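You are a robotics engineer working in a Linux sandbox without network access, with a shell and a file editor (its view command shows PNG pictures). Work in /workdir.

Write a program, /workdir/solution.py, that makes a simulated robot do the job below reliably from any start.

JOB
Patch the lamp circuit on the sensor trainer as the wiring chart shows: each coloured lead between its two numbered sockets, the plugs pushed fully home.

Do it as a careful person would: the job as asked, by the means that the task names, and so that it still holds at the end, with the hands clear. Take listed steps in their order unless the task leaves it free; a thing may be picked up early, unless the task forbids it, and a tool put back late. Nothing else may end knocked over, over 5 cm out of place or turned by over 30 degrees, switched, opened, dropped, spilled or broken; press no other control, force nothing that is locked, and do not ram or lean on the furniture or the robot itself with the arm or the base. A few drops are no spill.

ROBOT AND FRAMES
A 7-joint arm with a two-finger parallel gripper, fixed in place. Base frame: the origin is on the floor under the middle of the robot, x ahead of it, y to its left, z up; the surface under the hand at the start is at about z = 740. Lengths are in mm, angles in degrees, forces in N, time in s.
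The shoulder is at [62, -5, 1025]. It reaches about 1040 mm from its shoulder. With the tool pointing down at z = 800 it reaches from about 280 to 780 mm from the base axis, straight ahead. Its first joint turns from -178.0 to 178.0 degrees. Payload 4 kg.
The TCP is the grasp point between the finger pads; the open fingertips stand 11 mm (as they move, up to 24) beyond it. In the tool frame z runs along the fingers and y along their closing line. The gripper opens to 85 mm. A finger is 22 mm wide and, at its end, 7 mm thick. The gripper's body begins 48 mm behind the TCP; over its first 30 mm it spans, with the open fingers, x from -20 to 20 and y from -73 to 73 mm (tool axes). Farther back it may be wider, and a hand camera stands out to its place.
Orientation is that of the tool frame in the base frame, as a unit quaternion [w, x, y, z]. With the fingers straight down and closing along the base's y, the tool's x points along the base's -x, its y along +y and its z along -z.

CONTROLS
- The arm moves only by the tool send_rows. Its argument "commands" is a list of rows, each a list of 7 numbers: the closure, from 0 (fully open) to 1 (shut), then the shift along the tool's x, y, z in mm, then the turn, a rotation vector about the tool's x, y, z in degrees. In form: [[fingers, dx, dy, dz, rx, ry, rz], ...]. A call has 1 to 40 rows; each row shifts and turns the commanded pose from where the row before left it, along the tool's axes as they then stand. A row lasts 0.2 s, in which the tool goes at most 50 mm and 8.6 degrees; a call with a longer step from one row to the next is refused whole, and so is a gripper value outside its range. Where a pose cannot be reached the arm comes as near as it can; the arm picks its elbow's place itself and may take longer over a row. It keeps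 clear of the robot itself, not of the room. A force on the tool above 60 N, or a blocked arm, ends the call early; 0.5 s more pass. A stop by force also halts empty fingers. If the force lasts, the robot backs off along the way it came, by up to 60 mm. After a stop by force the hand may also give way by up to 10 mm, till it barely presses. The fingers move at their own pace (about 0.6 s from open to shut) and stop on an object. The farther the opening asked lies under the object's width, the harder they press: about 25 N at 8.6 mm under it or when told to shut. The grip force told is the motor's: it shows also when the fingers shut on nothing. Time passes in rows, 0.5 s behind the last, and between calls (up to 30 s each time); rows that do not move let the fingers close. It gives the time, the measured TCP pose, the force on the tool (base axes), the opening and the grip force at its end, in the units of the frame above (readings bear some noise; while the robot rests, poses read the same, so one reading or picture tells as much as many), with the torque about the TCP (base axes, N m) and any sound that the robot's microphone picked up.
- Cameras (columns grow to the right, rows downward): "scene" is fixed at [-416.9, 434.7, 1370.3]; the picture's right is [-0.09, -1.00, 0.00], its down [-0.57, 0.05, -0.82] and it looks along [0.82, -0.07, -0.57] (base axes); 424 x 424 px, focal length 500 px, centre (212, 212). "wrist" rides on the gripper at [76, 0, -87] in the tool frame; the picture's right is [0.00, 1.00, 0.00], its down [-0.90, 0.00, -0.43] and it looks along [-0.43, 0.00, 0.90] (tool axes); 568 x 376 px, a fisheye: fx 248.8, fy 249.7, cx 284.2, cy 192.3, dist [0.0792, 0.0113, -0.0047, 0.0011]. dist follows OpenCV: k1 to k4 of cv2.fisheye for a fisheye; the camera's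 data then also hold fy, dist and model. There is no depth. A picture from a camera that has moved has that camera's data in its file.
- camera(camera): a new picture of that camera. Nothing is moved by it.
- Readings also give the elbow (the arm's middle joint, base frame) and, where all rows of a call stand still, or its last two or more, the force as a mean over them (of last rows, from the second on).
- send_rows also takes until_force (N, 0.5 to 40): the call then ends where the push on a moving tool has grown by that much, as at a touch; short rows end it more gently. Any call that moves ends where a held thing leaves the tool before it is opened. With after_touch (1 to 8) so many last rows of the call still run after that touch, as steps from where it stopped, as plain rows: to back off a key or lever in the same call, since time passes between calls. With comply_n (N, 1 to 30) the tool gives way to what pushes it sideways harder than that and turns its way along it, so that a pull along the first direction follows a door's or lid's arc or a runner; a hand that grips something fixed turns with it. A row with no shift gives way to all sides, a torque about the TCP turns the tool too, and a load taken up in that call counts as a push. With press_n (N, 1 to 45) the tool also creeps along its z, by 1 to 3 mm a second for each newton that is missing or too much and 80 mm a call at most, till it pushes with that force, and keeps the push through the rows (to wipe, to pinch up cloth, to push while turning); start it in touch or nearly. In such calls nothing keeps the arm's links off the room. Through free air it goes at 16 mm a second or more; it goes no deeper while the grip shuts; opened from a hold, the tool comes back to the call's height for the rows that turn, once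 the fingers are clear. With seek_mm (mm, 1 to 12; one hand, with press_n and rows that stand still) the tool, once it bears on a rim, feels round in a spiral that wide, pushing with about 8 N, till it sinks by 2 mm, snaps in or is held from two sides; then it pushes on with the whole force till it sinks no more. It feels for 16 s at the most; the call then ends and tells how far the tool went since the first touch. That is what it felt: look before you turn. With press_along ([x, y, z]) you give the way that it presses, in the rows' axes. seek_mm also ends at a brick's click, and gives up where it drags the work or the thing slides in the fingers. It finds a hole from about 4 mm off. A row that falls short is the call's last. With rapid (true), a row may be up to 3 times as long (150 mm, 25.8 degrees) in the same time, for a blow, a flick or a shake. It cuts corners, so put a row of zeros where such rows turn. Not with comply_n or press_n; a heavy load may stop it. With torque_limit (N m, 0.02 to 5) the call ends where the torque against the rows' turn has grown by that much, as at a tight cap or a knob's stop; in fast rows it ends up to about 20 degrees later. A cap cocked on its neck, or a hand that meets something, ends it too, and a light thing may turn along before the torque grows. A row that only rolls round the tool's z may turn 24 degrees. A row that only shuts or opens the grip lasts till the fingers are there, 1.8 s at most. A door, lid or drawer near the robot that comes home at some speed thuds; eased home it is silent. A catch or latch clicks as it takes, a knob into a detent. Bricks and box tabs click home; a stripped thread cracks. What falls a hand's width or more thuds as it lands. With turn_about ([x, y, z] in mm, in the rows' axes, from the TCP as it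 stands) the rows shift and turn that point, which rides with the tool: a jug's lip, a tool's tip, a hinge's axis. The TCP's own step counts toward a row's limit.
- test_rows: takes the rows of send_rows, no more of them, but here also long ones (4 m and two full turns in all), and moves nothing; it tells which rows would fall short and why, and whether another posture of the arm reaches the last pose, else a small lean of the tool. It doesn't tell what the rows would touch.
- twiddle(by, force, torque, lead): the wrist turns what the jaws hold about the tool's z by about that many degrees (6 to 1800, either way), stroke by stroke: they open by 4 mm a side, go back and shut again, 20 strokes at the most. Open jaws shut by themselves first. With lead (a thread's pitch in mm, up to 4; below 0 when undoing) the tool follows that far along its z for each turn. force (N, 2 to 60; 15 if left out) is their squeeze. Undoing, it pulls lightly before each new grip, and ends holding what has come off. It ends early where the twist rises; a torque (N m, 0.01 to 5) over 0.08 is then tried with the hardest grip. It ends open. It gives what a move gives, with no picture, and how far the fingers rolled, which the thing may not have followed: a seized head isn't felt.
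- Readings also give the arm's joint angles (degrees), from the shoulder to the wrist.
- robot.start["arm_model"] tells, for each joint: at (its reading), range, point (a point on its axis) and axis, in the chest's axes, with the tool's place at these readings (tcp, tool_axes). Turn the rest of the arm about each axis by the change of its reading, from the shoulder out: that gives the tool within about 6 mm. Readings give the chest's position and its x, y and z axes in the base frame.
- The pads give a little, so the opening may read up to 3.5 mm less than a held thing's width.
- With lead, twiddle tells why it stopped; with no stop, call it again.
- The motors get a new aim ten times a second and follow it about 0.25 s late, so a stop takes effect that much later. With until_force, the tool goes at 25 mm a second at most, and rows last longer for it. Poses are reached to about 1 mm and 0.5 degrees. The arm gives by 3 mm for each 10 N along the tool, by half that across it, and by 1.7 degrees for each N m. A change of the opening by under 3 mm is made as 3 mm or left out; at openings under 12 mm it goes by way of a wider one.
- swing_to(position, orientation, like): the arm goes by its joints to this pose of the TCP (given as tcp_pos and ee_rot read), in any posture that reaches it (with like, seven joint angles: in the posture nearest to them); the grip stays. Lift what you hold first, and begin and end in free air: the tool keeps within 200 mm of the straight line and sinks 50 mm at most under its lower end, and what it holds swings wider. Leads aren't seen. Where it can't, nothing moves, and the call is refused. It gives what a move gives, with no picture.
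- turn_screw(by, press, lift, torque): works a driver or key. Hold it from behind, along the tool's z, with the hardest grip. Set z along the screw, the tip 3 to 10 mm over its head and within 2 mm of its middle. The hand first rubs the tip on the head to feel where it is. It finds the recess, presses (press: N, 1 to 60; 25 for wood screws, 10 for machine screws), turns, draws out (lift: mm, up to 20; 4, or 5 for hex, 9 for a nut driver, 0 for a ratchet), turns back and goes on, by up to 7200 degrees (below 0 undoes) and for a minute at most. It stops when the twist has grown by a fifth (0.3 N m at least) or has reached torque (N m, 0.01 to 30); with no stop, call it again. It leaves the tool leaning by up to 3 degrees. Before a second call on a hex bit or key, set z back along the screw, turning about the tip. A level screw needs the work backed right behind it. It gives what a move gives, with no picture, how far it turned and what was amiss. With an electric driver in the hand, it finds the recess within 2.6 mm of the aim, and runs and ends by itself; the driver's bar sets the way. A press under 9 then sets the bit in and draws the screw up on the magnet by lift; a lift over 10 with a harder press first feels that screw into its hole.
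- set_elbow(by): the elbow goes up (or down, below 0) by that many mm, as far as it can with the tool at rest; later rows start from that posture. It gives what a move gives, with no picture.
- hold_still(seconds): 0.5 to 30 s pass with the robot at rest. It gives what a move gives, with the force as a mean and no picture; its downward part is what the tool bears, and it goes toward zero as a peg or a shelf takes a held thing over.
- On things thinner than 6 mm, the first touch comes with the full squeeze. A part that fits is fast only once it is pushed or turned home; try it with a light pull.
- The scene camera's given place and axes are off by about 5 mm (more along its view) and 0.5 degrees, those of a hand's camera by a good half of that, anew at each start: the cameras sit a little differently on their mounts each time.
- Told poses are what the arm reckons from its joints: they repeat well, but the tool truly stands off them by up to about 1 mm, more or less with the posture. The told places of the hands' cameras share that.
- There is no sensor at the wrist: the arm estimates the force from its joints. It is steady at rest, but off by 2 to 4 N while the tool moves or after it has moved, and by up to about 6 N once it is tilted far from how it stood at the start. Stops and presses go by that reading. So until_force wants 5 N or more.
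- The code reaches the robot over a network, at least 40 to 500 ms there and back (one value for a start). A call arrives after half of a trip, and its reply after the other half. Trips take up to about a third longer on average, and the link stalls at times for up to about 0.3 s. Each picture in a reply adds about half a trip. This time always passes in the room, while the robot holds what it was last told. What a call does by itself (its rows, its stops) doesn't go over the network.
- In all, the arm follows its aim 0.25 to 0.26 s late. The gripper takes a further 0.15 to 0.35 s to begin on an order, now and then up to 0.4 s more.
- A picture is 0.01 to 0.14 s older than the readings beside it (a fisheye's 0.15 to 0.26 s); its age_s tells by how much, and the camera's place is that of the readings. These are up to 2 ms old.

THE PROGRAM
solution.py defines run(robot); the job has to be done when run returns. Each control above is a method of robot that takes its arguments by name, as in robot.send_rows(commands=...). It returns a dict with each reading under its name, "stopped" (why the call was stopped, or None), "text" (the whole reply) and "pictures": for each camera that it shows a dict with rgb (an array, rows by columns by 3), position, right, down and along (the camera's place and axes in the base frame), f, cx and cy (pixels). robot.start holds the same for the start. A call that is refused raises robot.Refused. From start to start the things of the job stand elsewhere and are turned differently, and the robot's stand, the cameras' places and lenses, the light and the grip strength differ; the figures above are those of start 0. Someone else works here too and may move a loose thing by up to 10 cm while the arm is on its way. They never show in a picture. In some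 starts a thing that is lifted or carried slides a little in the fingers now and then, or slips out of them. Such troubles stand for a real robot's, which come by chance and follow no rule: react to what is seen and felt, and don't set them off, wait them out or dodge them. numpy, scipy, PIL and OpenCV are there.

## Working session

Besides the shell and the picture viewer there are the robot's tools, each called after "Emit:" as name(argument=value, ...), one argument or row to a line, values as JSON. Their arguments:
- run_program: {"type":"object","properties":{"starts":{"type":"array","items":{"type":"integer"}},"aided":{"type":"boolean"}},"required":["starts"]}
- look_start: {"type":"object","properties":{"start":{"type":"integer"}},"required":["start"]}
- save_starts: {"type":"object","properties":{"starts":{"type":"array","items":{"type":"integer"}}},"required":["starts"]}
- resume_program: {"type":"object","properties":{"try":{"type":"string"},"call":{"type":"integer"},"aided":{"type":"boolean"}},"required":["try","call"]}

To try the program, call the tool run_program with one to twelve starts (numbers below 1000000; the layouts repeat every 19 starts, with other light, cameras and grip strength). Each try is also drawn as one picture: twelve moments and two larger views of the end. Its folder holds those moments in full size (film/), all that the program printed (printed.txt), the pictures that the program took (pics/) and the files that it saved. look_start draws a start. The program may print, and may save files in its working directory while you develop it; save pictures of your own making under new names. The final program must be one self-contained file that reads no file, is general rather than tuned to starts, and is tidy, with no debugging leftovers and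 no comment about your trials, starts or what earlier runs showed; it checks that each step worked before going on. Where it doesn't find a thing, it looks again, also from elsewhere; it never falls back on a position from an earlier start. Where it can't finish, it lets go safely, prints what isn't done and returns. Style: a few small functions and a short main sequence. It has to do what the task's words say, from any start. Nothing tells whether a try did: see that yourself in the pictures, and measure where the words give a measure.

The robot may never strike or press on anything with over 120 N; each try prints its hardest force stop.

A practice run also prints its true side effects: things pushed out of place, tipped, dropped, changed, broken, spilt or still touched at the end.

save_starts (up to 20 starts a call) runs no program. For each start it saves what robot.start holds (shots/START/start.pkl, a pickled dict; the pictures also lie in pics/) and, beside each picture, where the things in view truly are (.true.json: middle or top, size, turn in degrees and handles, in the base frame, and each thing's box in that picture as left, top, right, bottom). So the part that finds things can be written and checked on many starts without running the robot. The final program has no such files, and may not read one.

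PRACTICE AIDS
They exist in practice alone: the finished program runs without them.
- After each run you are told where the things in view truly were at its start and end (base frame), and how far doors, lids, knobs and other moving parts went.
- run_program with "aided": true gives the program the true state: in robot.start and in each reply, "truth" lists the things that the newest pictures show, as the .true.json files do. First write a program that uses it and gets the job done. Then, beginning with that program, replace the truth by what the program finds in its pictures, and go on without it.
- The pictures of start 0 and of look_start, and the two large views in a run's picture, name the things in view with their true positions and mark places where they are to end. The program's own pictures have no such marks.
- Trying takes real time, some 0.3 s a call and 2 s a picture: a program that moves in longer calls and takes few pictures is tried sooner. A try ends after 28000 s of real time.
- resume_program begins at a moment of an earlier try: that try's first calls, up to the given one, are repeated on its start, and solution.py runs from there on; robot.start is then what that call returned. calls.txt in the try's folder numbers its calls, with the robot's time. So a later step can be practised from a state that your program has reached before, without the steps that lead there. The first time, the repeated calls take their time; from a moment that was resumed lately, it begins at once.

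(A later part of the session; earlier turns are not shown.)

```bash
cd /workdir && sed -n 334,560p main.py
```

```text
def hand_mask(view, tool, gap):
    """Where the hand, or the dark corners of the fisheye, fill the picture."""
    tip, side = FINGERTIP - 13 * (gap / FULL_GAP) ** 2, gap / 2
    rows, columns = np.indices(view.rgb.shape[:2])
    mask = np.hypot(columns - view.picture["cx"], rows - view.picture["cy"]) > 1.17 * view.picture["f"]
    for half, inner, outer, back, front in ((12.5, -1, 10, 40, -1.5), (15, -1, 20, 50, 15), (20, -1, 32, 65, 38),
                                            (20, 10, 48, 80, 50), (20, 20, 66, 92, 64)):
        for sign in (-1, 1):
            near, far = sorted([sign * (side + inner), sign * (side + outer)])
            mask |= silhouette(view, tool, (-half, near, tip - back), (half, far, tip - front))
    return mask | (rows > 0.9 * len(rows))


@dataclass(eq=False)
class Plug:
    """A loose plug: a frame at the middle of its body with y along the pin, and how sure the find is."""
    colour: str
    frame: Frame
    score: float


def plug_probes():
    """Points that tell a plug's outline: rows of (along, across) as parts of its half size,
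    (along, across) in mm on top of that, and the weight of its own colour there."""
    sides = lattice(np.linspace(-0.75, 0.75, 7), [-1, 1])
    ends = lattice([-1, 1], [-0.55, 0, 0.55])
    groups = [(sides, sides * [0, -1.2], 0.35), (ends, ends * [-1.2, 0], 0.2), (sides * [1, 0.25], 0, 0.2),
              (ends * 0, lattice([-19, -22, -25], [-1, 1]), 0.25),
              (sides, sides * [0, 1.2], -0.4), (sides, sides * [0, 3.0], -0.3),
              (ends[3:], [1.2, 0], -0.15), (ends[3:] * 0, lattice([21, 25, 29], [0]), -0.15),
              (lattice([-1], [-0.95, 0.95]), [-2.0, 0], -0.12)]
    return np.vstack([np.c_[part, np.broadcast_to(extra, part.shape), np.full(len(part), weight / len(part))]
                      for part, extra, weight in groups])


PROBES = plug_probes()


def other_colours(plans, colour):
    return np.maximum.reduce([plans[other] for other in COLOURS if other != colour])


def table_top(wood):
    """The table's top in a plan: the convex outline of all wide areas of wood."""
    top, wide = np.zeros(wood.shape, np.uint8), cv2.erode(np.uint8(wood > 0.8), disc(25))
    if wide.any():
        cv2.fillConvexPoly(top, cv2.convexHull(cv2.findNonZero(wide)), 1)
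    return cv2.dilate(top, disc(27))


class Table:
    """A plan of the leads in a hand camera's view, in the trainer's frame, at a lying plug's axis."""
    STEP, LEFT, FRONT, Z = 0.8, -480.0, -380.0, HALF_W - HEIGHT

    def __init__(self, view, job):
        self.trainer, self.eye = job.trainer, job.trainer.local(view.eye)
        self.us, self.ns = np.arange(self.LEFT, -self.LEFT, self.STEP), np.arange(self.FRONT, 140, self.STEP)
        hidden = (hand_mask(view, job.arm.tool, job.arm.opening)
                  | silhouette(view, self.trainer, (-LENGTH / 2 - 1, -1, -HEIGHT), (LENGTH / 2 + 1, DEPTH + 1, 0))
                  | silhouette(view, self.trainer, (-170, 40, 0), (200, 75, 22)))
        self.solid = np.outer(np.abs(self.ns - DEPTH / 2) < DEPTH / 2, np.abs(self.us) < LENGTH / 2)
        for u in map(socket_u, job.plugged):
            hidden |= silhouette(view, self.trainer, (u - 7, -STICK_OUT, SOCKET_Z - 7), (u + 7, 0, SOCKET_Z + 7))
            self.solid |= np.outer((self.ns > -STICK_OUT) & (self.ns < 0), np.abs(self.us - u) < HALF_W)
        self.bodies, self.leads = (
            {name: view.plan(np.float32(image * ~hidden), self.trainer, self.us, self.ns, self.Z)
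             for name, image in colour_maps(picture).items()} for picture in (view.smooth, unblend(view.smooth)))
        self.top = table_top(self.bodies["wood"])
        for colour, (left, right) in job.wiring.items():
            if not job.empty(colour):
                self.leads[colour][:, (self.us < socket_u(left) - 60) | (self.us > socket_u(right) + 60)] = 0

    def place(self, point):
        return self.trainer.local(point)[..., :2]

    def cell(self, places):
        return np.float32((places - np.array([self.LEFT, self.FRONT])) / self.STEP)

    def at(self, plan, places):
        """A plan's values at places (u, n)."""
        cells = self.cell(places)
        rows = cells.reshape((1,) * (3 - cells.ndim) + cells.shape)
        return cv2.remap(np.float32(plan), rows, None, cv2.INTER_LINEAR).reshape(cells.shape[:-1])

    def share(self, plan, frame, half_width, back, front):
        """A plan's mean over a strip along a frame's y."""
        points = frame.grid(np.arange(-half_width, half_width + 0.1), np.arange(back, front + 0.1))
        return float(self.at(plan, self.place(points)).mean())

    def clearance(self, colour, edge=True):
        """A plan of the distance to the trainer, the leads but for one and, if asked, the table's edge."""
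        leads = (other_colours(self.leads, colour) > 0.5) & (cv2.dilate(self.leads[colour], disc(9)) < 0.4)
        leads = cv2.morphologyEx(np.uint8(leads), cv2.MORPH_OPEN, disc(3))
        free = (1 - (leads | self.solid)) * (self.top if edge else 1)
        return cv2.distanceTransform(free, cv2.DIST_L2, 5) * self.STEP

    def plug_fit(self, own, others, poses):
        """How well a plug at each pose (u, n, angle) explains the colours; other leads may cover it."""
        slope = (poses[0, :2] - self.eye[:2]) / (self.eye[2] - self.Z)
        angle = np.radians(poses[:, 2:])
        along, across = np.c_[np.cos(angle), np.sin(angle)], np.c_[-np.sin(angle), np.cos(angle)]
        s = np.outer(HALF_L + HALF_W * np.abs(along @ slope), PROBES[:, 0]) + PROBES[:, 2]
        t = np.outer(HALF_W + HALF_W * np.abs(across @ slope), PROBES[:, 1]) + PROBES[:, 3]
        places = poses[:, None, :2] + s[..., None] * along[:, None] + t[..., None] * across[:, None]
        return self.at(own, places) @ PROBES[:, 4] + 0.4 * self.at(others, places) @ np.maximum(PROBES[:, 4], 0)

    def plugs(self, colour):
        """The loose plugs of a colour that may lie in view, the surest first."""
        own, others = self.bodies[colour], other_colours(self.bodies, colour)
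        thick = cv2.GaussianBlur(own, (0, 0), 3.0 / self.STEP) - cv2.GaussianBlur(own, (0, 0), 14.0 / self.STEP)
        seeds = np.argwhere((thick > 0.33) & (thick == cv2.dilate(thick, np.ones((15, 15)))))
        found = []
        for row, column in sorted(seeds, key=lambda s: -thick[tuple(s)])[:20]:
            s, t, angle = lattice(np.arange(-14, 15, 2.0), [-2.0, 0.0, 2.0], np.arange(0, 360, 8.0)).T
            cos, sin = np.cos(np.radians(angle)), np.sin(np.radians(angle))
            poses = np.c_[self.us[column] + s * cos - t * sin, self.ns[row] + s * sin + t * cos, angle]
            for size in (1.0, 0.4, 0.15):
                best = poses[np.argmax(self.plug_fit(own, others, poses))]
                poses = best + size * lattice(*[np.arange(-3.0, 4.0)] * 3) * [0.7, 0.7, 2.5]
            frame = level(self.trainer.world([*best[:2], self.Z]), self.trainer.yaw - 90 + best[2])
            if self.share(self.top, frame, 8, -10, 15) > 0.6:
                found.append(Plug(colour, frame, float(self.plug_fit(own, others, best[None])[0])))
        return distinct(found)

    def cable(self, plug, length):
        """Frames that face a plug along its cable, by their way from its middle, as far as it can be followed."""
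        course = [level(plug.frame.world([0, -22, 0]), plug.frame.yaw)]
        for _ in range(26, length, 4):
            ways = [level(course[-1].origin, course[-1].yaw + bend) for bend in sorted(range(-24, 25, 4), key=abs)]
            fits = [self.share(self.leads[plug.colour], way, 1, -13, -3) for way in ways]
            if max(fits) < 0.3:
                break
            way = ways[int(np.argmax(np.round(fits, 2)))]
            course.append(level(way.world([0, -4, 0]), way.yaw))
        return dict(zip(range(22, length, 4), course))

    def clutter(self, plug, cable):
        """A plan of all that is not this plug or this stretch of its cable."""
        own, pin = np.zeros((2, *self.top.shape), np.uint8)
        for mask, points, width in ((own, [frame.origin for frame in cable.values()], 10),
                                    (own, plug.frame.grid([0], [-22, 11])[:, 0], 17),
                                    (pin, plug.frame.grid([0], [15, 30])[:, 0], 8)):
            cv2.polylines(mask, [np.int32(self.cell(self.place(points)).round())], False, 1, int(width / self.STEP))
        cables = cv2.GaussianBlur(ramp(self.bodies["black"], 0.45, 0.75), (0, 0), 1.5 / self.STEP)
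        bodies = {**self.bodies, "black": cv2.dilate(ramp(cables, 0.56, 0.7), disc(3))}  # without the table's seams
        leads = np.maximum(bodies[plug.colour] * (1 - own), other_colours(bodies, plug.colour) - self.leads[plug.colour])
        return np.maximum(ramp(leads, 0.45, 0.75) * (1 - pin), self.solid)


def distinct(plugs):
    """The likely finds, the surest first, each plug only once."""
    kept = []
    for plug in sorted(plugs, key=lambda p: -p.score):
        if plug.score > 0.35 and not any((np.abs(k.frame.local(plug.frame.origin)[:2]) < [9, 28]).all() for k in kept):
            kept.append(plug)
    return kept


def rise(profile, places):
    """Where a profile rises most steeply."""
    return places[np.gradient(cv2.GaussianBlur(profile[None], (0, 0), 4)[0]).argmax()]


def plug_in_hand(view, tool, colour, z):
    """The middle of the held plug in the tool's frame, given its z; its pin must point forward."""
    light, own = np.log(view.rgb[..., :2].astype(np.float32).sum(2) + 10), colour_maps(view.smooth)[colour]
    xs, ys = np.arange(11, 32, 0.1), np.arange(-9, 9.01, 0.1)
    front = rise(view.plan(light, tool, xs, ys[np.abs(np.abs(ys) - 3.6) < 0.8], z + 5).mean(0), xs)
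    across = view.plan(light, tool, np.arange(front - 4, front - 1.5, 0.1), ys, z + 2).mean(1)
    left, right = rise(-across[ys < -3], ys[ys < -3]), rise(across[ys > 3], ys[ys > 3])
    body = view.plan(own, tool, np.arange(front - 9, front - 2), np.arange(-3, 4), z - 5).mean()
    tail = view.plan(own, tool, np.arange(front + 3, front + 9), np.arange(-1, 2), z).mean()
    if body < 0.5 or tail > 0.75:
        raise Trouble(f"no {colour} plug is seen pin first in the fingers")
    return np.array([front - HALF_L, (left + right) / 2 if 9.5 < right - left < 11.5 else 0.0, z])


def plug_in_socket(view, trainer, own, socket):
    """How much a socket shows of a plug's colour: along the body, and where a loose plug bares its pin."""
    us = socket_u(socket) + np.arange(-1, 1.1, 0.5)
    return [view.plan(own, trainer, us, np.arange(*ns, 0.25), SOCKET_Z + HALF_W).mean() for ns in ((-27, -8), (-3, -1))]


# -------------------------------------------------------------------- the arm

def tool_axes(yaw, lean=0.0):
    """Fingers down, the camera's side toward the heading yaw; a lean tips the fingers that way."""
    return np.column_stack([heading(yaw), heading(yaw - 90), -UP]) @ turn([0, lean, 0])


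def within_reach(point, yaw=0.0, lean=0.0):
    """The nearest place at the same height that the hand reaches."""
    x, y, z = point - WRIST * tool_axes(yaw, lean)[:, 2] - SHOULDER
    return point - np.array([x, y, 0]) * max(0.0, 1 - np.sqrt(ARM_REACH ** 2 - z ** 2) / np.hypot(x, y))


class Arm:
    """Moves the hand in the base frame and keeps the newest readings."""

    def __init__(self, robot):
        self.robot, self.reading, self.gap = robot, robot.start, FULL_GAP
        self.mount = np.zeros(6)
        self.eye = self.tool.local(robot.start["pictures"]["wrist"]["position"])

    @property
    def tool(self):
        w, x, y, z = self.reading["ee_rot"]
        return Frame(np.array(self.reading["tcp_pos"], float), Rotation.from_quat([x, y, z, w]).as_matrix())

    @property
    def yaw(self):
        return self.tool.yaw + 90

    @property
    def opening(self):
        return self.reading["finger_gap"]

    @property
    def push(self):
        """The force with which the hand presses toward its camera's side."""
        return -self.tool.axes[:, 0] @ self.reading["contact_force"]

    @property
    def holds_plug(self):
        return self.gap == 0 and 8.5 < self.opening < 16.0
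```

```bash
cd /workdir && sed -n 560,780p main.py
```

```text
        return self.gap == 0 and 8.5 < self.opening < 16.0

    def send(self, steps, rest=0, guard=None):
        """Runs rows of shift and turn, then rows of rest; a guard is the force that stops them."""
        rows = [[1 - self.gap / FULL_GAP, *map(float, step)] for step in steps + [np.zeros(6)] * rest]
        options = {"until_force": guard} if guard else {}
        for first in range(0, len(rows), 40):
            try:
                self.reading = self.robot.send_rows(commands=rows[first:first + 40], **options)
            except self.robot.Refused as refusal:
                raise Trouble(f"a move was refused: {refusal}") from refusal
            if self.reading["stopped"]:
                raise Trouble(f"a move was stopped: {self.reading['stopped']}")

    def grip(self, gap):
        self.gap = gap
        self.send([], rest=2)

    def advance(self, length):
        """Shifts the aim toward the camera's side, and waits for the force to settle."""
        count = int(abs(length) / 5) + 1
        self.send([[length / count, 0, 0, 0, 0, 0]] * count, rest=2)

    def move(self, position, yaw=None, lean=0.0, stride=40.0, rest=0, guard=None):
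        """Goes straight to a pose, turning the way round that the last joint allows."""
        tool, joint = self.tool, self.reading["joint angles"][6]
        start_lean = np.degrees(np.arcsin(tool.axes[:, 2] @ heading(self.yaw)))
        swing = 0.0 if yaw is None else wrap(yaw - self.yaw)
        if abs(swing) > 20:
            twist = joint + wrap(self.yaw - bearing(tool.origin) - joint)
            swing = wrap(yaw - bearing(position)) - twist + wrap(bearing(position) - bearing(tool.origin))
        shift = position - tool.origin
        count = int(max(np.linalg.norm(shift) / stride, np.hypot(swing, lean - start_lean) / 7.5)) + 1
        axes, steps = tool.axes, []
        for part in np.arange(1, count + 1) / count:
            after = tool_axes(self.yaw + part * swing, start_lean + part * (lean - start_lean))
            steps.append(np.r_[shift @ axes / count, Rotation.from_matrix(axes.T @ after).as_rotvec(degrees=True)])
            axes = after
        self.send(steps, rest, guard)
        if distance(self.tool.origin, position) > 8:
            raise Trouble("a place is out of reach")

    def creep(self, position, yaw=None, lean=0.0):
        """A slow move that stops where the hand meets something or a cable comes taut."""
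        self.move(position, yaw, lean, stride=15, guard=GUARD)

    def lower(self, z):
        """Goes down to a height, gently at the end, where a touch stops it."""
        x, y, height = self.tool.origin
        if height > z + 20:
            self.creep(np.array([x, y, z + 16]))
        with suppress(Trouble):
            self.move(np.array([x, y, z]), stride=2, guard=6)

    def view(self):
        return View(self.robot.camera(camera="wrist")["pictures"]["wrist"], self.mount)

    def look_from(self, eye, yaw, lean=0.0):
        """Takes a picture with the hand's camera at a place."""
        self.move(within_reach(eye - tool_axes(yaw, lean) @ self.eye, yaw, lean), yaw, lean, rest=2)
        return self.view()


# ------------------------------------------------------------ getting to know

@dataclass
class Job:
    """What is known of the work so far."""
    arm: Arm
    trainer: Frame
    wiring: dict
    chart: Frame
    table: Table = None
    plugged: dict = field(default_factory=dict)  # socket: colour
    snapped: set = field(default_factory=set)  # sockets in which the plug was heard to go home
    loose: set = field(default_factory=set)  # sockets whose plug needs another push
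    tries: Counter = field(default_factory=Counter)  # by colour, and by socket for the further pushes
    misses: Counter = field(default_factory=Counter)  # by socket
    sought: list = field(default_factory=list)  # where plugs were gone for since a plug was last taken
    grips: list = field(default_factory=list)  # where the fingers have shut since then
    mirages: list = field(default_factory=list)  # where a closer look showed no plug

    @property
    def height(self):
        """The hand's height over the table."""
        return self.trainer.local(self.arm.tool.origin)[2] + HEIGHT

    def empty(self, colour):
        return [socket for socket in self.wiring[colour] if socket not in self.plugged]

    def above(self, place, height):
        """The point at a height over a place (u, n) of the table."""
        return self.trainer.world([*place[:2], height - HEIGHT])

    def refit(self, trainer):
        """Takes over a new find of the trainer, which stays at its height."""
        if trainer:
            self.trainer = level([*trainer.origin[:2], self.trainer.origin[2]], trainer.yaw)
        return bool(trainer)


def spot_trainer(arm):
    """The trainer's rough frame, from the scene camera or else from the hand's, high over the table."""
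    trainer = search_trainer(View(arm.robot.camera(camera="scene")["pictures"]["scene"]), WORKPLACE, 450)
    for yaw in (45, 10, 80):
        trainer = trainer or search_trainer(arm.look_from(500 * heading(yaw) + 1200 * UP, yaw, 30), WORKPLACE, 450)
    if not trainer:
        raise Trouble("the trainer is not found")
    return trainer


def calibrate(arm, trainer):
    """Finds how the hand's camera sits, from three views of the trainer; gives the trainer's exact frame."""
    pictures, frames = [], []
    arm.mount = np.zeros(6)
    for eye, yaw, lean in (((0, 0, 340), 0, 30), ((-50, 30, 190), 80, 0), ((50, 30, 190), -80, 0), ((0, 0, 200), 0, 10)):
        view = arm.look_from(trainer.world(eye), trainer.yaw + yaw, lean)
        found = locate_trainer(view, trainer, 8)
        if found:
            pictures, frames, trainer = pictures + [view.picture], frames + [found], found
        if len(frames) == 3:
            arm.mount, trainer, error = fit_mount(pictures, frames)
            if error < 0.8:
                return trainer, View(pictures[0], arm.mount)
            break
    raise Trouble("the views of the trainer do not agree")


def begin(arm):
    """Finds the trainer, reads the chart and sets up the job."""
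    trainer, view = calibrate(arm, spot_trainer(arm))
    chart = read_chart(view, trainer)
    for eye in ((0, -60, 340), (-90, 20, 340), (90, 20, 340)):
        chart = chart or read_chart(arm.look_from(trainer.world(eye), trainer.yaw, 35), trainer)
    if not chart:
        raise Trouble("the chart cannot be read")
    return Job(arm, trainer, *chart)


def survey(job):
    """Looks over the whole work: where the trainer stands, what is plugged in, where the leads lie."""
    job.arm.gap = FULL_GAP
    for _ in range(3):
        former = job.trainer
        view = job.arm.look_from(former.world([0, -60, 260]), former.yaw, 5)
        if not job.refit(locate_trainer(view, former)):
            job.refit(locate_trainer(job.arm.look_from(former.world([0, 0, 340]), former.yaw, 25), former))
        elif distance(job.trainer.origin, former.origin) < 15:
            break
    else:
        raise Trouble("the trainer is not seen")
    maps, job.loose = colour_maps(view.smooth), set()
    for socket, colour in list(job.plugged.items()):
        body, front = plug_in_socket(view, job.trainer, maps[colour], socket)
        if body < 0.2:
            del job.plugged[socket]
            job.snapped.discard(socket)
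        elif front < (0.75 if socket in job.snapped else 0.85):
            job.loose.add(socket)
    job.table = Table(view, job)


def loose_plugs(job, table, colour):
    """The plugs of a lead that a plan shows, but for those that a closer look has ruled out."""
    return [plug for plug in table.plugs(colour)
            if plug.score > 0.7 or all(distance(plug.frame.origin, place) > 10 for place in job.mirages)]


def find_plugs(job, colour):
    """The loose plugs of a lead, the surest first; looks from other sides while one is missing."""
    plugs, count = loose_plugs(job, job.table, colour), len(job.empty(colour))
    for eye in ((260, -60, 230), (-220, -40, 230), (0, -140, 220)):
        if sum(plug.score > SURE for plug in plugs) < count:
            view = job.arm.look_from(job.trainer.world(eye), job.trainer.yaw, 5)
            plugs = distinct(plugs + loose_plugs(job, Table(view, job), colour))
    if not plugs:
        raise Trouble(f"no loose {colour} plug is seen")
    return plugs[:1] + [plug for plug in plugs[1:count] if plug.score > SURE]


def look_closely(job, rough):
    """Looks down on a plug; gives that view's plan and the plug's exact place."""
    job.arm.gap = NARROW_GAP
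    table = Table(job.arm.look_from(rough.frame.world([0, 20, 200]), rough.frame.yaw), job)
    plugs = [plug for plug in table.plugs(rough.colour) if plug.score > 0.62]
    plug = min(plugs, key=lambda plug: distance(plug.frame.origin, rough.frame.origin), default=None)
    if not plug or distance(plug.frame.origin, rough.frame.origin) > 22:
        job.mirages.append(rough.frame.origin)
        raise Trouble(f"the {rough.colour} plug is not where it was seen")
    return table, plug


# ------------------------------------------------------------------- planning

def next_lead(job):
    """The lead to work on: from left to right, so that the loops leave the table free on their right."""
    order = sorted(job.wiring, key=job.wiring.get)
    return next((colour for colour in order if job.empty(colour) and job.tries[colour] < 12), None)


def loop_depth(sockets, places):
    """How far places (u, n) lie within the loop that a lead makes between two sockets; below 0 outside."""
    left, right = map(socket_u, sockets)
    half, angle = (right - left) / 2, np.linspace(0, np.pi, 40)
    loop = np.c_[left + half + half * np.cos(angle), (half / 2 - 170) * np.abs(np.sin(angle)) ** 0.6]
    return np.array([cv2.pointPolygonTest(np.float32(loop), (float(u), float(n)), True) for u, n in places])


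def in_the_way(job, colour):
    """Another loose lead with a plug that this one's loop would bury, or None."""
    for other in sorted(job.wiring, key=job.wiring.get):
        if other != colour and len(job.empty(other)) == 2 and job.tries[other] < 5:
            places = [job.table.place(plug.frame.origin)
                      for plug in loose_plugs(job, job.table, other)[:2] if plug.score > SURE]
            if (loop_depth(job.wiring[colour], places) > -20).any():
                return other
    return None


def choose_plug(job, plugs):
    """The plug of a lead to take: the left one, unless the other is freer. Gives it and the side on which
```

Emit:
run_program(
  starts=[57,58,61,62,63,65,69,70,71,73,74,75],
)

```text
start 57: the program ran to its end; ended at 649 s after 281 calls; force stops 0; side effects: none; picture: runs/008_start57/film.png
truly, at the start (base frame, mm): red patch lead middle [274.0, 185.0, 744.0]; red plug middle [314.0, 272.0, 745.0], turned -40.0 degrees; red plug middle [350.0, 234.0, 745.0], turned -39.0 degrees; purple patch lead middle [89.0, 414.0, 743.0]; purple plug middle [100.0, 508.0, 745.0], turned -24.0 degrees; purple plug middle [154.0, 483.0, 745.0], turned -25.0 degrees; green patch lead middle [332.0, 136.0, 743.0]; green plug middle [397.0, 203.0, 745.0], turned -62.0 degrees; green plug middle [425.0, 150.0, 745.0], turned -62.0 degrees; black patch lead middle [144.0, 288.0, 742.0]; black plug middle [204.0, 360.0, 745.0], turned -58.0 degrees; black plug middle [235.0, 309.0, 746.0], turned -58.0 degrees; blue patch lead middle [263.0, 307.0, 743.0]; blue plug middle [309.0, 373.0, 745.0], turned -34.0 degrees; blue plug middle [359.0, 340.0, 745.0], turned -34.0 degrees; sensor trainer middle [378.0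, 461.0, 779.0], turned -47.0 degrees
truly, at the end (base frame, mm): red patch lead middle [291.0, 366.0, 759.0]; red plug middle [308.0, 475.0, 772.0], turned -49.0 degrees; red plug middle [403.0, 363.0, 772.0], turned -50.0 degrees; purple patch lead middle [349.0, 292.0, 761.0]; purple plug middle [379.0, 391.0, 772.0], turned -50.0 degrees; purple plug middle [451.0, 306.0, 772.0], turned -50.0 degrees; green patch lead middle [316.0, 337.0, 761.0]; green plug middle [332.0, 447.0, 772.0], turned -49.0 degrees; green plug middle [427.0, 334.0, 772.0], turned -50.0 degrees; black patch lead middle [244.0, 422.0, 758.0]; black plug middle [260.0, 532.0, 772.0], turned -49.0 degrees; black plug middle [355.0, 419.0, 772.0], turned -50.0 degrees; blue patch lead middle [182.0, 495.0, 756.0]; blue plug middle [236.0, 560.0, 772.0], turned -50.0 degrees; blue plug middle [284.0, 504.0, 772.0], turned -50.0 degrees; sensor trainer middle [383.0, 467.0, 779.0], turned -50.0 degrees
END t=648 plugged=10 unsnapped=[] tries={'purple': 3, 'blue': 2, 1: 1, 'black': 3, 'red': 2, 'green': 2}

start 58: the program ran to its end; ended at 637 s after 248 calls; force stops 0; side effects: none; picture: runs/008_start58/film.png
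truly, at the start (base frame, mm): red patch lead middle [393.0, 310.0, 743.0]; red plug middle [415.0, 401.0, 745.0], turned -32.0 degrees; red plug middle [466.0, 370.0, 745.0], turned -33.0 degrees; purple patch lead middle [151.0, 626.0, 743.0]; purple plug middle [215.0, 695.0, 745.0], turned -61.0 degrees; purple plug middle [244.0, 643.0, 745.0], turned -61.0 degrees; green patch lead middle [473.0, 288.0, 743.0]; green plug middle [515.0, 373.0, 745.0], turned -45.0 degrees; green plug middle [558.0, 330.0, 745.0], turned -45.0 degrees; black patch lead middle [230.0, 528.0, 743.0]; black plug middle [291.0, 600.0, 745.0], turned -59.0 degrees; black plug middle [322.0, 549.0, 745.0], turned -59.0 degrees; blue patch lead middle [340.0, 439.0, 743.0]; blue plug middle [388.0, 520.0, 745.0], turned -49.0 degrees; blue plug middle [427.0, 475.0, 745.0], turned -49.0 degrees; sensor trainer middle [463.0, 585.0, 779.0], turned -47.0 degrees
truly, at the end (base frame, mm): red patch lead middle [377.0, 480.0, 759.0]; red plug middle [388.0, 590.0, 772.0], turned -47.0 degrees; red plug middle [489.0, 482.0, 772.0], turned -47.0 degrees; purple patch lead middle [438.0, 409.0, 761.0]; purple plug middle [464.0, 509.0, 772.0], turned -47.0 degrees; purple plug middle [539.0, 428.0, 772.0], turned -47.0 degrees; green patch lead middle [402.0, 452.0, 760.0]; green plug middle [413.0, 563.0, 772.0], turned -47.0 degrees; green plug middle [514.0, 455.0, 772.0], turned -47.0 degrees; black patch lead middle [327.0, 534.0, 759.0]; black plug middle [338.0, 644.0, 772.0], turned -47.0 degrees; black plug middle [438.0, 536.0, 772.0], turned -47.0 degrees; blue patch lead middle [273.0, 585.0, 757.0]; blue plug middle [312.0, 672.0, 772.0], turned -47.0 degrees; blue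 plug middle [363.0, 617.0, 772.0], turned -47.0 degrees; sensor trainer middle [464.0, 585.0, 779.0], turned -47.0 degrees
END t=636 plugged=10 unsnapped=[] tries={'black': 3, 'blue': 2, 'red': 2, 'green': 2, 'purple': 2}

start 61: the program ran to its end; ended at 687 s after 319 calls; force stops 0; side effects: none; picture: runs/008_start61/film.png
truly, at the start (base frame, mm): red patch lead middle [385.0, 253.0, 743.0]; red plug middle [408.0, 348.0, 745.0], turned -34.0 degrees; red plug middle [452.0, 312.0, 746.0], turned -25.0 degrees; purple patch lead middle [189.0, 526.0, 743.0]; purple plug middle [203.0, 619.0, 745.0], turned -27.0 degrees; purple plug middle [256.0, 592.0, 745.0], turned -27.0 degrees; green patch lead middle [460.0, 225.0, 744.0]; green plug middle [507.0, 303.0, 745.0], turned -50.0 degrees; green plug middle [549.0, 262.0, 745.0], turned -48.0 degrees; black patch lead middle [240.0, 340.0, 742.0]; black plug middle [272.0, 429.0, 745.0], turned -38.0 degrees; black plug middle [320.0, 391.0, 745.0], turned -38.0 degrees; blue patch lead middle [292.0, 416.0, 749.0]; blue plug middle [326.0, 504.0, 745.0], turned -40.0 degrees; blue plug middle [372.0, 465.0, 745.0], turned -40.0 degrees
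truly, at the end (base frame, mm): red patch lead middle [368.0, 448.0, 759.0]; red plug middle [380.0, 558.0, 772.0], turned -48.0 degrees; red plug middle [479.0, 448.0, 772.0], turned -48.0 degrees; purple patch lead middle [428.0, 376.0, 759.0]; purple plug middle [454.0, 476.0, 772.0], turned -48.0 degrees; purple plug middle [529.0, 393.0, 772.0], turned -48.0 degrees; green patch lead middle [394.0, 419.0, 758.0]; green plug middle [405.0, 530.0, 772.0], turned -48.0 degrees; green plug middle [504.0, 421.0, 772.0], turned -48.0 degrees; black patch lead middle [318.0, 502.0, 761.0]; black plug middle [330.0, 613.0, 772.0], turned -48.0 degrees; black plug middle [430.0, 503.0, 772.0], turned -48.0 degrees; blue patch lead middle [267.0, 551.0, 758.0]; blue plug middle [305.0, 640.0, 772.0], turned -48.0 degrees; blue plug middle [355.0, 585.0, 772.0], turned -48.0 degrees; sensor trainer middle [456.0, 552.0, 779.0], turned -48.0 degrees
Starting this step again: a move was stopped: stopped in row 1: the force on the tool changed by as much as was asked; the commanded pose now lies on the row's line, as far along as the tool got
Starting this step again: a move was stopped: stopped in row 1: the force on the tool changed by as much as was asked; the commanded pose now lies on the row's line, as far along as the tool got
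END t=687 plugged=10 unsnapped=[] tries={'purple': 3, 'blue': 2, 'black': 2, 'red': 7, 'green': 3}

start 62: the program ran to its end; ended at 688 s after 261 calls; force stops 0; side effects: none; picture: runs/008_start62/film.png
truly, at the start (base frame, mm): red patch lead middle [330.0, 341.0, 744.0]; red plug middle [371.0, 427.0, 746.0], turned -44.0 degrees; red plug middle [415.0, 385.0, 745.0], turned -45.0 degrees; purple patch lead middle [104.0, 619.0, 743.0]; purple plug middle [182.0, 673.0, 745.0], turned -74.0 degrees; purple plug middle [199.0, 615.0, 745.0], turned -74.0 degrees; green patch lead middle [431.0, 264.0, 743.0]; green plug middle [454.0, 355.0, 745.0], turned -33.0 degrees; green plug middle [504.0, 323.0, 745.0], turned -33.0 degrees; black patch lead middle [229.0, 494.0, 743.0]; black plug middle [247.0, 585.0, 745.0], turned -28.0 degrees; black plug middle [300.0, 557.0, 745.0], turned -32.0 degrees; blue patch lead middle [290.0, 389.0, 743.0]; blue plug middle [276.0, 481.0, 745.0], turned -11.0 degrees; blue plug middle [333.0, 473.0, 745.0], turned -9.0 degrees; sensor trainer middle [483.0, 537.0, 779.0], turned -47.0 degrees
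truly, at the end (base frame, mm): red patch lead middle [397.0, 431.0, 759.0]; red plug middle [407.0, 541.0, 772.0], turned -46.0 degrees; red plug middle [509.0, 434.0, 772.0], turned -47.0 degrees; purple patch lead middle [458.0, 361.0, 761.0]; purple plug middle [484.0, 461.0, 772.0], turned -46.0 degrees; purple plug middle [560.0, 380.0, 772.0], turned -47.0 degrees; green patch lead middle [423.0, 403.0, 760.0]; green plug middle [433.0, 514.0, 772.0], turned -46.0 degrees; green plug middle [535.0, 407.0, 772.0], turned -47.0 degrees; black patch lead middle [347.0, 484.0, 759.0]; black plug middle [356.0, 595.0, 772.0], turned -46.0 degrees; black plug middle [458.0, 487.0, 772.0], turned -47.0 degrees; blue patch lead middle [293.0, 534.0, 757.0]; blue plug middle [331.0, 622.0, 772.0], turned -46.0 degrees; blue plug middle [382.0, 568.0, 772.0], turned -46.0 degrees; sensor trainer middle [483.0, 537.0, 779.0], turned -46.0 degrees
END t=688 plugged=10 unsnapped=[] tries={'black': 3, 'blue': 2, 'red': 3, 'green': 2, 'purple': 2}

start 63: the program ran to its end; ended at 691 s after 286 calls; force stops 0; side effects: none; picture: runs/008_start63/film.png
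truly, at the start (base frame, mm): red patch lead middle [415.0, 152.0, 743.0]; red plug middle [440.0, 244.0, 745.0], turned -34.0 degrees; red plug middle [490.0, 210.0, 745.0], turned -34.0 degrees; purple patch lead middle [169.0, 429.0, 743.0]; purple plug middle [214.0, 512.0, 745.0], turned -46.0 degrees; purple plug middle [255.0, 469.0, 745.0], turned -46.0 degrees; green patch lead middle [502.0, 130.0, 743.0]; green plug middle [547.0, 213.0, 745.0], turned -47.0 degrees; green plug middle [588.0, 168.0, 745.0], turned -47.0 degrees; black patch lead middle [224.0, 303.0, 743.0]; black plug middle [276.0, 382.0, 745.0], turned -52.0 degrees; black plug middle [313.0, 334.0, 745.0], turned -52.0 degrees; blue patch lead middle [348.0, 264.0, 743.0]; blue plug middle [399.0, 343.0, 745.0], turned -51.0 degrees; blue plug middle [437.0, 297.0, 745.0], turned -51.0 degrees; sensor trainer middle [465.0, 437.0, 779.0], turned -40.0 degrees
truly, at the end (base frame, mm): red patch lead middle [392.0, 323.0, 757.0]; red plug middle [389.0, 432.0, 772.0], turned -39.0 degrees; red plug middle [503.0, 338.0, 772.0], turned -40.0 degrees; purple patch lead middle [467.0, 261.0, 775.0]; purple plug middle [560.0, 290.0, 772.0], turned -150.0 degrees; purple plug middle [474.0, 361.0, 772.0], turned -40.0 degrees; green patch lead middle [421.0, 299.0, 756.0]; green plug middle [418.0, 409.0, 772.0], turned -40.0 degrees; green plug middle [531.0, 314.0, 772.0], turned -40.0 degrees; black patch lead middle [335.0, 369.0, 759.0]; black plug middle [332.0, 480.0, 772.0], turned -39.0 degrees; black plug middle [446.0, 385.0, 772.0], turned -40.0 degrees; blue patch lead middle [276.0, 413.0, 757.0]; blue plug middle [304.0, 504.0, 772.0], turned -40.0 degrees; blue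 plug middle [361.0, 456.0, 772.0], turned -40.0 degrees; sensor trainer middle [465.0, 437.0, 779.0], turned -40.0 degrees
END t=691 plugged=10 unsnapped=[] tries={'black': 3, 'purple': 5, 'blue': 2, 'red': 2, 'green': 2}

start 65: the program ran to its end; ended at 621 s after 273 calls; force stops 0; side effects: none; picture: runs/008_start65/film.png
truly, at the start (base frame, mm): red patch lead middle [448.0, 353.0, 743.0]; red plug middle [498.0, 434.0, 745.0], turned -51.0 degrees; red plug middle [536.0, 387.0, 745.0], turned -51.0 degrees; purple patch lead middle [165.0, 542.0, 743.0]; purple plug middle [215.0, 622.0, 745.0], turned -50.0 degrees; purple plug middle [254.0, 576.0, 745.0], turned -50.0 degrees; green patch lead middle [426.0, 219.0, 742.0]; green plug middle [491.0, 286.0, 745.0], turned -62.0 degrees; green plug middle [519.0, 233.0, 745.0], turned -62.0 degrees; black patch lead middle [264.0, 472.0, 743.0]; black plug middle [309.0, 555.0, 745.0], turned -47.0 degrees; black plug middle [350.0, 511.0, 745.0], turned -47.0 degrees; blue patch lead middle [352.0, 345.0, 743.0]; blue plug middle [363.0, 439.0, 745.0], turned -25.0 degrees; blue plug middle [418.0, 413.0, 745.0], turned -25.0 degrees
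truly, at the end (base frame, mm): red patch lead middle [407.0, 474.0, 759.0]; red plug middle [423.0, 584.0, 772.0], turned -49.0 degrees; red plug middle [519.0, 471.0, 772.0], turned -50.0 degrees; purple patch lead middle [465.0, 400.0, 761.0]; purple plug middle [495.0, 499.0, 772.0], turned -49.0 degrees; purple plug middle [567.0, 415.0, 772.0], turned -50.0 degrees; green patch lead middle [432.0, 445.0, 760.0]; green plug middle [447.0, 555.0, 772.0], turned -49.0 degrees; green plug middle [543.0, 443.0, 772.0], turned -50.0 degrees; black patch lead middle [358.0, 533.0, 759.0]; black plug middle [376.0, 640.0, 772.0], turned -49.0 degrees; black plug middle [471.0, 527.0, 772.0], turned -50.0 degrees; blue patch lead middle [309.0, 583.0, 757.0]; blue plug middle [351.0, 668.0, 772.0], turned -50.0 degrees; blue plug middle [399.0, 612.0, 772.0], turned -50.0 degrees; sensor trainer middle [499.0, 575.0, 779.0], turned -50.0 degrees
END t=621 plugged=10 unsnapped=[] tries={'black': 4, 'purple': 3, 'blue': 2, 'red': 2, 'green': 2}

start 69: the program ran to its end; ended at 723 s after 302 calls; force stops 0; side effects: none; picture: runs/008_start69/film.png
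truly, at the start (base frame, mm): red patch lead middle [382.0, 324.0, 744.0]; red plug middle [437.0, 394.0, 746.0], turned -60.0 degrees; red plug middle [476.0, 352.0, 745.0], turned -55.0 degrees; purple patch lead middle [138.0, 497.0, 742.0]; purple plug middle [180.0, 581.0, 745.0], turned -45.0 degrees; purple plug middle [223.0, 539.0, 746.0], turned -45.0 degrees; green patch lead middle [486.0, 260.0, 743.0]; green plug middle [531.0, 343.0, 745.0], turned -48.0 degrees; green plug middle [572.0, 298.0, 745.0], turned -48.0 degrees; black patch lead middle [241.0, 520.0, 743.0]; black plug middle [289.0, 601.0, 745.0], turned -49.0 degrees; black plug middle [328.0, 556.0, 745.0], turned -49.0 degrees; blue patch lead middle [334.0, 385.0, 745.0]; blue plug middle [376.0, 473.0, 745.0], turned -44.0 degrees; blue plug middle [414.0, 427.0, 745.0], turned -41.0 degrees
truly, at the end (base frame, mm): red patch lead middle [411.0, 446.0, 758.0]; red plug middle [434.0, 552.0, 772.0], turned -53.0 degrees; red plug middle [523.0, 434.0, 772.0], turned -53.0 degrees; purple patch lead middle [464.0, 367.0, 761.0]; purple plug middle [501.0, 463.0, 772.0], turned -53.0 degrees; purple plug middle [567.0, 375.0, 772.0], turned -54.0 degrees; green patch lead middle [434.0, 414.0, 760.0]; green plug middle [456.0, 522.0, 772.0], turned -53.0 degrees; green plug middle [545.0, 404.0, 772.0], turned -53.0 degrees; black patch lead middle [368.0, 503.0, 758.0]; black plug middle [390.0, 611.0, 772.0], turned -53.0 degrees; black plug middle [478.0, 493.0, 772.0], turned -53.0 degrees; blue patch lead middle [322.0, 556.0, 757.0]; blue plug middle [368.0, 641.0, 772.0], turned -53.0 degrees; blue plug middle [412.0, 582.0, 772.0], turned -53.0 degrees; sensor trainer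 middle [509.0, 539.0, 779.0], turned -53.0 degrees
END t=723 plugged=10 unsnapped=[] tries={'black': 3, 'purple': 3, 'blue': 3, 'red': 3, 'green': 2}

start 70: the program ran to its end; ended at 616 s after 277 calls; force stops 0; side effects: none; picture: runs/008_start70/film.png
truly, at the start (base frame, mm): red patch lead middle [512.0, 219.0, 743.0]; red plug middle [514.0, 310.0, 745.0], turned -14.0 degrees; red plug middle [572.0, 296.0, 745.0], turned -14.0 degrees; purple patch lead middle [350.0, 518.0, 743.0]; purple plug middle [374.0, 609.0, 745.0], turned -33.0 degrees; purple plug middle [425.0, 576.0, 745.0], turned -33.0 degrees; green patch lead middle [545.0, 110.0, 742.0]; green plug middle [551.0, 204.0, 745.0], turned -22.0 degrees; green plug middle [607.0, 181.0, 745.0], turned -22.0 degrees; black patch lead middle [320.0, 425.0, 746.0]; black plug middle [352.0, 514.0, 746.0], turned -39.0 degrees; black plug middle [396.0, 475.0, 745.0], turned -37.0 degrees; blue patch lead middle [381.0, 371.0, 744.0]; blue plug middle [444.0, 438.0, 745.0], turned -63.0 degrees; blue plug middle [477.0, 387.0, 745.0], turned -61.0 degrees; sensor trainer middle [594.0, 440.0, 779.0], turned -44.0 degrees
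truly, at the end (base frame, mm): red patch lead middle [509.0, 334.0, 759.0]; red plug middle [518.0, 441.0, 772.0], turned -44.0 degrees; red plug middle [624.0, 338.0, 772.0], turned -44.0 degrees; purple patch lead middle [577.0, 263.0, 761.0]; purple plug middle [598.0, 364.0, 772.0], turned -44.0 degrees; purple plug middle [677.0, 286.0, 772.0], turned -44.0 degrees; green patch lead middle [539.0, 305.0, 760.0]; green plug middle [545.0, 416.0, 772.0], turned -44.0 degrees; green plug middle [651.0, 312.0, 772.0], turned -45.0 degrees; black patch lead middle [486.0, 393.0, 764.0]; black plug middle [571.0, 390.0, 772.0], turned -45.0 degrees; black plug middle [466.0, 493.0, 772.0], turned -44.0 degrees; blue patch lead middle [404.0, 431.0, 757.0]; blue plug middle [439.0, 519.0, 772.0], turned -44.0 degrees; blue plug middle [492.0, 467.0, 772.0], turned -44.0 degrees; sensor trainer middle [594.0, 440.0, 779.0], turned -44.0 degrees
Starting this step again: the fingers shut on 0.0 mm, not on one cable
END t=616 plugged=10 unsnapped=[] tries={'black': 5, 'blue': 2, 'red': 2, 'green': 2, 'purple': 2}

start 71: the program ran to its end; ended at 810 s after 291 calls; force stops 0; side effects: none; picture: runs/008_start71/film.png
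truly, at the start (base frame, mm): red patch lead middle [373.0, 350.0, 742.0]; red plug middle [390.0, 443.0, 746.0], turned -29.0 degrees; red plug middle [442.0, 414.0, 745.0], turned -29.0 degrees; purple patch lead middle [186.0, 603.0, 743.0]; purple plug middle [257.0, 665.0, 745.0], turned -67.0 degrees; purple plug middle [281.0, 610.0, 745.0], turned -67.0 degrees; green patch lead middle [480.0, 338.0, 743.0]; green plug middle [518.0, 424.0, 745.0], turned -42.0 degrees; green plug middle [562.0, 384.0, 745.0], turned -42.0 degrees; black patch lead middle [303.0, 478.0, 744.0]; black plug middle [322.0, 572.0, 745.0], turned -27.0 degrees; black plug middle [366.0, 543.0, 745.0], turned -25.0 degrees; blue patch lead middle [382.0, 456.0, 743.0]; blue plug middle [426.0, 539.0, 745.0], turned -46.0 degrees; blue plug middle [467.0, 496.0, 745.0], turned -46.0 degrees; sensor trainer middle [518.0, 571.0, 779.0], turned -44.0 degrees
truly, at the end (base frame, mm): red patch lead middle [437.0, 462.0, 758.0]; red plug middle [442.0, 572.0, 772.0], turned -44.0 degrees; red plug middle [549.0, 469.0, 772.0], turned -44.0 degrees; purple patch lead middle [501.0, 394.0, 761.0]; purple plug middle [522.0, 495.0, 772.0], turned -44.0 degrees; purple plug middle [602.0, 418.0, 772.0], turned -44.0 degrees; green patch lead middle [464.0, 436.0, 760.0]; green plug middle [469.0, 546.0, 772.0], turned -44.0 degrees; green plug middle [575.0, 444.0, 772.0], turned -44.0 degrees; black patch lead middle [385.0, 513.0, 758.0]; black plug middle [389.0, 624.0, 772.0], turned -44.0 degrees; black plug middle [496.0, 521.0, 772.0], turned -44.0 degrees; blue patch lead middle [329.0, 560.0, 756.0]; blue plug middle [363.0, 649.0, 772.0], turned -44.0 degrees; blue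 plug middle [416.0, 598.0, 772.0], turned -44.0 degrees; sensor trainer middle [518.0, 571.0, 779.0], turned -44.0 degrees
END t=809 plugged=10 unsnapped=[] tries={'black': 3, 'blue': 2, 'red': 4, 'green': 3, 'purple': 2}

start 73: the program ran to its end; ended at 588 s after 237 calls; force stops 0; side effects: none; picture: runs/008_start73/film.png
truly, at the start (base frame, mm): red patch lead middle [467.0, 236.0, 743.0]; red plug middle [502.0, 324.0, 745.0], turned -40.0 degrees; red plug middle [548.0, 286.0, 745.0], turned -40.0 degrees; purple patch lead middle [217.0, 437.0, 742.0]; purple plug middle [246.0, 525.0, 745.0], turned -34.0 degrees; purple plug middle [289.0, 498.0, 745.0], turned -33.0 degrees; green patch lead middle [596.0, 194.0, 743.0]; green plug middle [630.0, 281.0, 745.0], turned -40.0 degrees; green plug middle [676.0, 243.0, 745.0], turned -40.0 degrees; black patch lead middle [310.0, 399.0, 743.0]; black plug middle [353.0, 481.0, 745.0], turned -44.0 degrees; black plug middle [395.0, 440.0, 745.0], turned -46.0 degrees; blue patch lead middle [443.0, 318.0, 743.0]; blue plug middle [448.0, 409.0, 745.0], turned -16.0 degrees; blue plug middle [505.0, 393.0, 745.0], turned -16.0 degrees
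truly, at the end (base frame, mm): red patch lead middle [489.0, 385.0, 759.0]; red plug middle [499.0, 495.0, 772.0], turned -46.0 degrees; red plug middle [601.0, 389.0, 772.0], turned -46.0 degrees; purple patch lead middle [552.0, 315.0, 761.0]; purple plug middle [576.0, 416.0, 772.0], turned -46.0 degrees; purple plug middle [653.0, 336.0, 772.0], turned -46.0 degrees; green patch lead middle [515.0, 358.0, 760.0]; green plug middle [525.0, 469.0, 772.0], turned -46.0 degrees; green plug middle [627.0, 362.0, 772.0], turned -46.0 degrees; black patch lead middle [438.0, 438.0, 759.0]; black plug middle [448.0, 549.0, 772.0], turned -46.0 degrees; black plug middle [550.0, 442.0, 772.0], turned -46.0 degrees; blue patch lead middle [379.0, 494.0, 757.0]; blue plug middle [422.0, 575.0, 772.0], turned -46.0 degrees; blue plug middle [473.0, 522.0, 772.0], turned -46.0 degrees; sensor trainer middle [575.0, 492.0, 779.0], turned -46.0 degrees
END t=588 plugged=10 unsnapped=[] tries={'black': 3, 'blue': 2, 'red': 2, 'green': 2, 'purple': 2}

start 74: the program ran to its end; ended at 724 s after 311 calls; force stops 0; side effects: none; picture: runs/008_start74/film.png
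truly, at the start (base frame, mm): red patch lead middle [446.0, 168.0, 743.0]; red plug middle [515.0, 233.0, 745.0], turned -65.0 degrees; red plug middle [540.0, 179.0, 745.0], turned -65.0 degrees; purple patch lead middle [341.0, 458.0, 743.0]; purple plug middle [340.0, 552.0, 745.0], turned -18.0 degrees; purple plug middle [398.0, 534.0, 745.0], turned -18.0 degrees; green patch lead middle [527.0, 83.0, 743.0]; green plug middle [579.0, 161.0, 745.0], turned -52.0 degrees; green plug middle [616.0, 114.0, 745.0], turned -52.0 degrees; black patch lead middle [267.0, 372.0, 743.0]; black plug middle [339.0, 433.0, 746.0], turned -68.0 degrees; black plug middle [362.0, 378.0, 745.0], turned -68.0 degrees; blue patch lead middle [380.0, 247.0, 743.0]; blue plug middle [446.0, 315.0, 745.0], turned -63.0 degrees; blue plug middle [474.0, 261.0, 745.0], turned -63.0 degrees
truly, at the end (base frame, mm): red patch lead middle [502.0, 241.0, 758.0]; red plug middle [493.0, 351.0, 772.0], turned -36.0 degrees; red plug middle [612.0, 262.0, 772.0], turned -37.0 degrees; purple patch lead middle [580.0, 189.0, 762.0]; purple plug middle [670.0, 217.0, 772.0], turned -37.0 degrees; purple plug middle [582.0, 284.0, 772.0], turned -36.0 degrees; green patch lead middle [532.0, 218.0, 758.0]; green plug middle [523.0, 329.0, 772.0], turned -36.0 degrees; green plug middle [641.0, 240.0, 772.0], turned -37.0 degrees; black patch lead middle [443.0, 285.0, 758.0]; black plug middle [434.0, 395.0, 772.0], turned -36.0 degrees; black plug middle [552.0, 307.0, 772.0], turned -37.0 degrees; blue patch lead middle [381.0, 325.0, 757.0]; blue plug middle [404.0, 417.0, 772.0], turned -37.0 degrees; blue plug middle [463.0, 373.0, 772.0], turned -37.0 degrees; sensor trainer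 middle [569.0, 359.0, 779.0], turned -37.0 degrees
END t=723 plugged=10 unsnapped=[10] tries={'black': 3, 'blue': 2, 'red': 2, 'green': 2, 'purple': 4}

start 75: the program ran to its end; ended at 903 s after 387 calls; force stops 0; side effects: none; picture: runs/008_start75/film.png
truly, at the start (base frame, mm): red patch lead middle [372.0, 270.0, 743.0]; red plug middle [408.0, 357.0, 745.0], turned -41.0 degrees; red plug middle [453.0, 318.0, 745.0], turned -41.0 degrees; purple patch lead middle [198.0, 652.0, 742.0]; purple plug middle [280.0, 698.0, 745.0], turned -79.0 degrees; purple plug middle [292.0, 639.0, 745.0], turned -79.0 degrees; green patch lead middle [499.0, 239.0, 743.0]; green plug middle [531.0, 327.0, 745.0], turned -38.0 degrees; green plug middle [578.0, 290.0, 745.0], turned -38.0 degrees; black patch lead middle [201.0, 463.0, 743.0]; black plug middle [251.0, 543.0, 745.0], turned -51.0 degrees; black plug middle [289.0, 496.0, 745.0], turned -51.0 degrees; blue patch lead middle [324.0, 411.0, 743.0]; blue plug middle [356.0, 500.0, 745.0], turned -38.0 degrees; blue plug middle [403.0, 463.0, 745.0], turned -38.0 degrees; sensor trainer middle [504.0, 491.0, 779.0], turned -47.0 degrees
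truly, at the end (base frame, mm): red patch lead middle [417.0, 387.0, 758.0]; red plug middle [429.0, 496.0, 772.0], turned -47.0 degrees; red plug middle [530.0, 388.0, 772.0], turned -47.0 degrees; purple patch lead middle [198.0, 652.0, 742.0]; purple plug middle [280.0, 698.0, 745.0], turned -79.0 degrees; purple plug middle [292.0, 639.0, 745.0], turned -79.0 degrees; green patch lead middle [407.0, 369.0, 753.0]; green plug middle [454.0, 470.0, 772.0], turned -47.0 degrees; green plug middle [516.0, 320.0, 745.0], turned -98.0 degrees; black patch lead middle [384.0, 441.0, 769.0]; black plug middle [479.0, 442.0, 772.0], turned -40.0 degrees; black plug middle [378.0, 551.0, 772.0], turned -47.0 degrees; blue patch lead middle [314.0, 491.0, 756.0]; blue plug middle [353.0, 578.0, 772.0], turned -47.0 degrees; blue plug middle [403.0, 524.0, 772.0], turned -47.0 degrees; sensor trainer middle [505.0, 491.0, 779.0], turned -47.0 degrees
tion.py", line 912, in take
    arm.lower(job.above((0, 0), FINGERTIP + 1)[2])
    ~~~~~~~~~^^^^^^^^^^^^^^^^^^^^^^^^^^^^^^^^^^^^^
  File "solution.py", line 610, in lower
    self.creep(np.array([x, y, z + 16]))
    ~~~~~~~~~~^^^^^^^^^^^^^^^^^^^^^^^^^^
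  File "solution.py", line 604, in creep
    self.move(position, yaw, lean, stride=15, guard=GUARD)
    ~~~~~~~~~^^^^^^^^^^^^^^^^^^^^^^^^^^^^^^^^^^^^^^^^^^^^^
  File "solution.py", line 598, in move
    self.send(steps, rest, guard)
    ~~~~~~~~~^^^^^^^^^^^^^^^^^^^^
  File "solution.py", line 1160, in _dsend
    if _t() > _CAP: raise RuntimeError("dev time cap")
                    ^^^^^^^^^^^^^^^^^^^^^^^^^^^^^^^^^^
RuntimeError: dev time cap

END t=903 plugged=7 unsnapped=[] tries={'black': 12, 'blue': 2, 'red': 2, 'green': 2}
```

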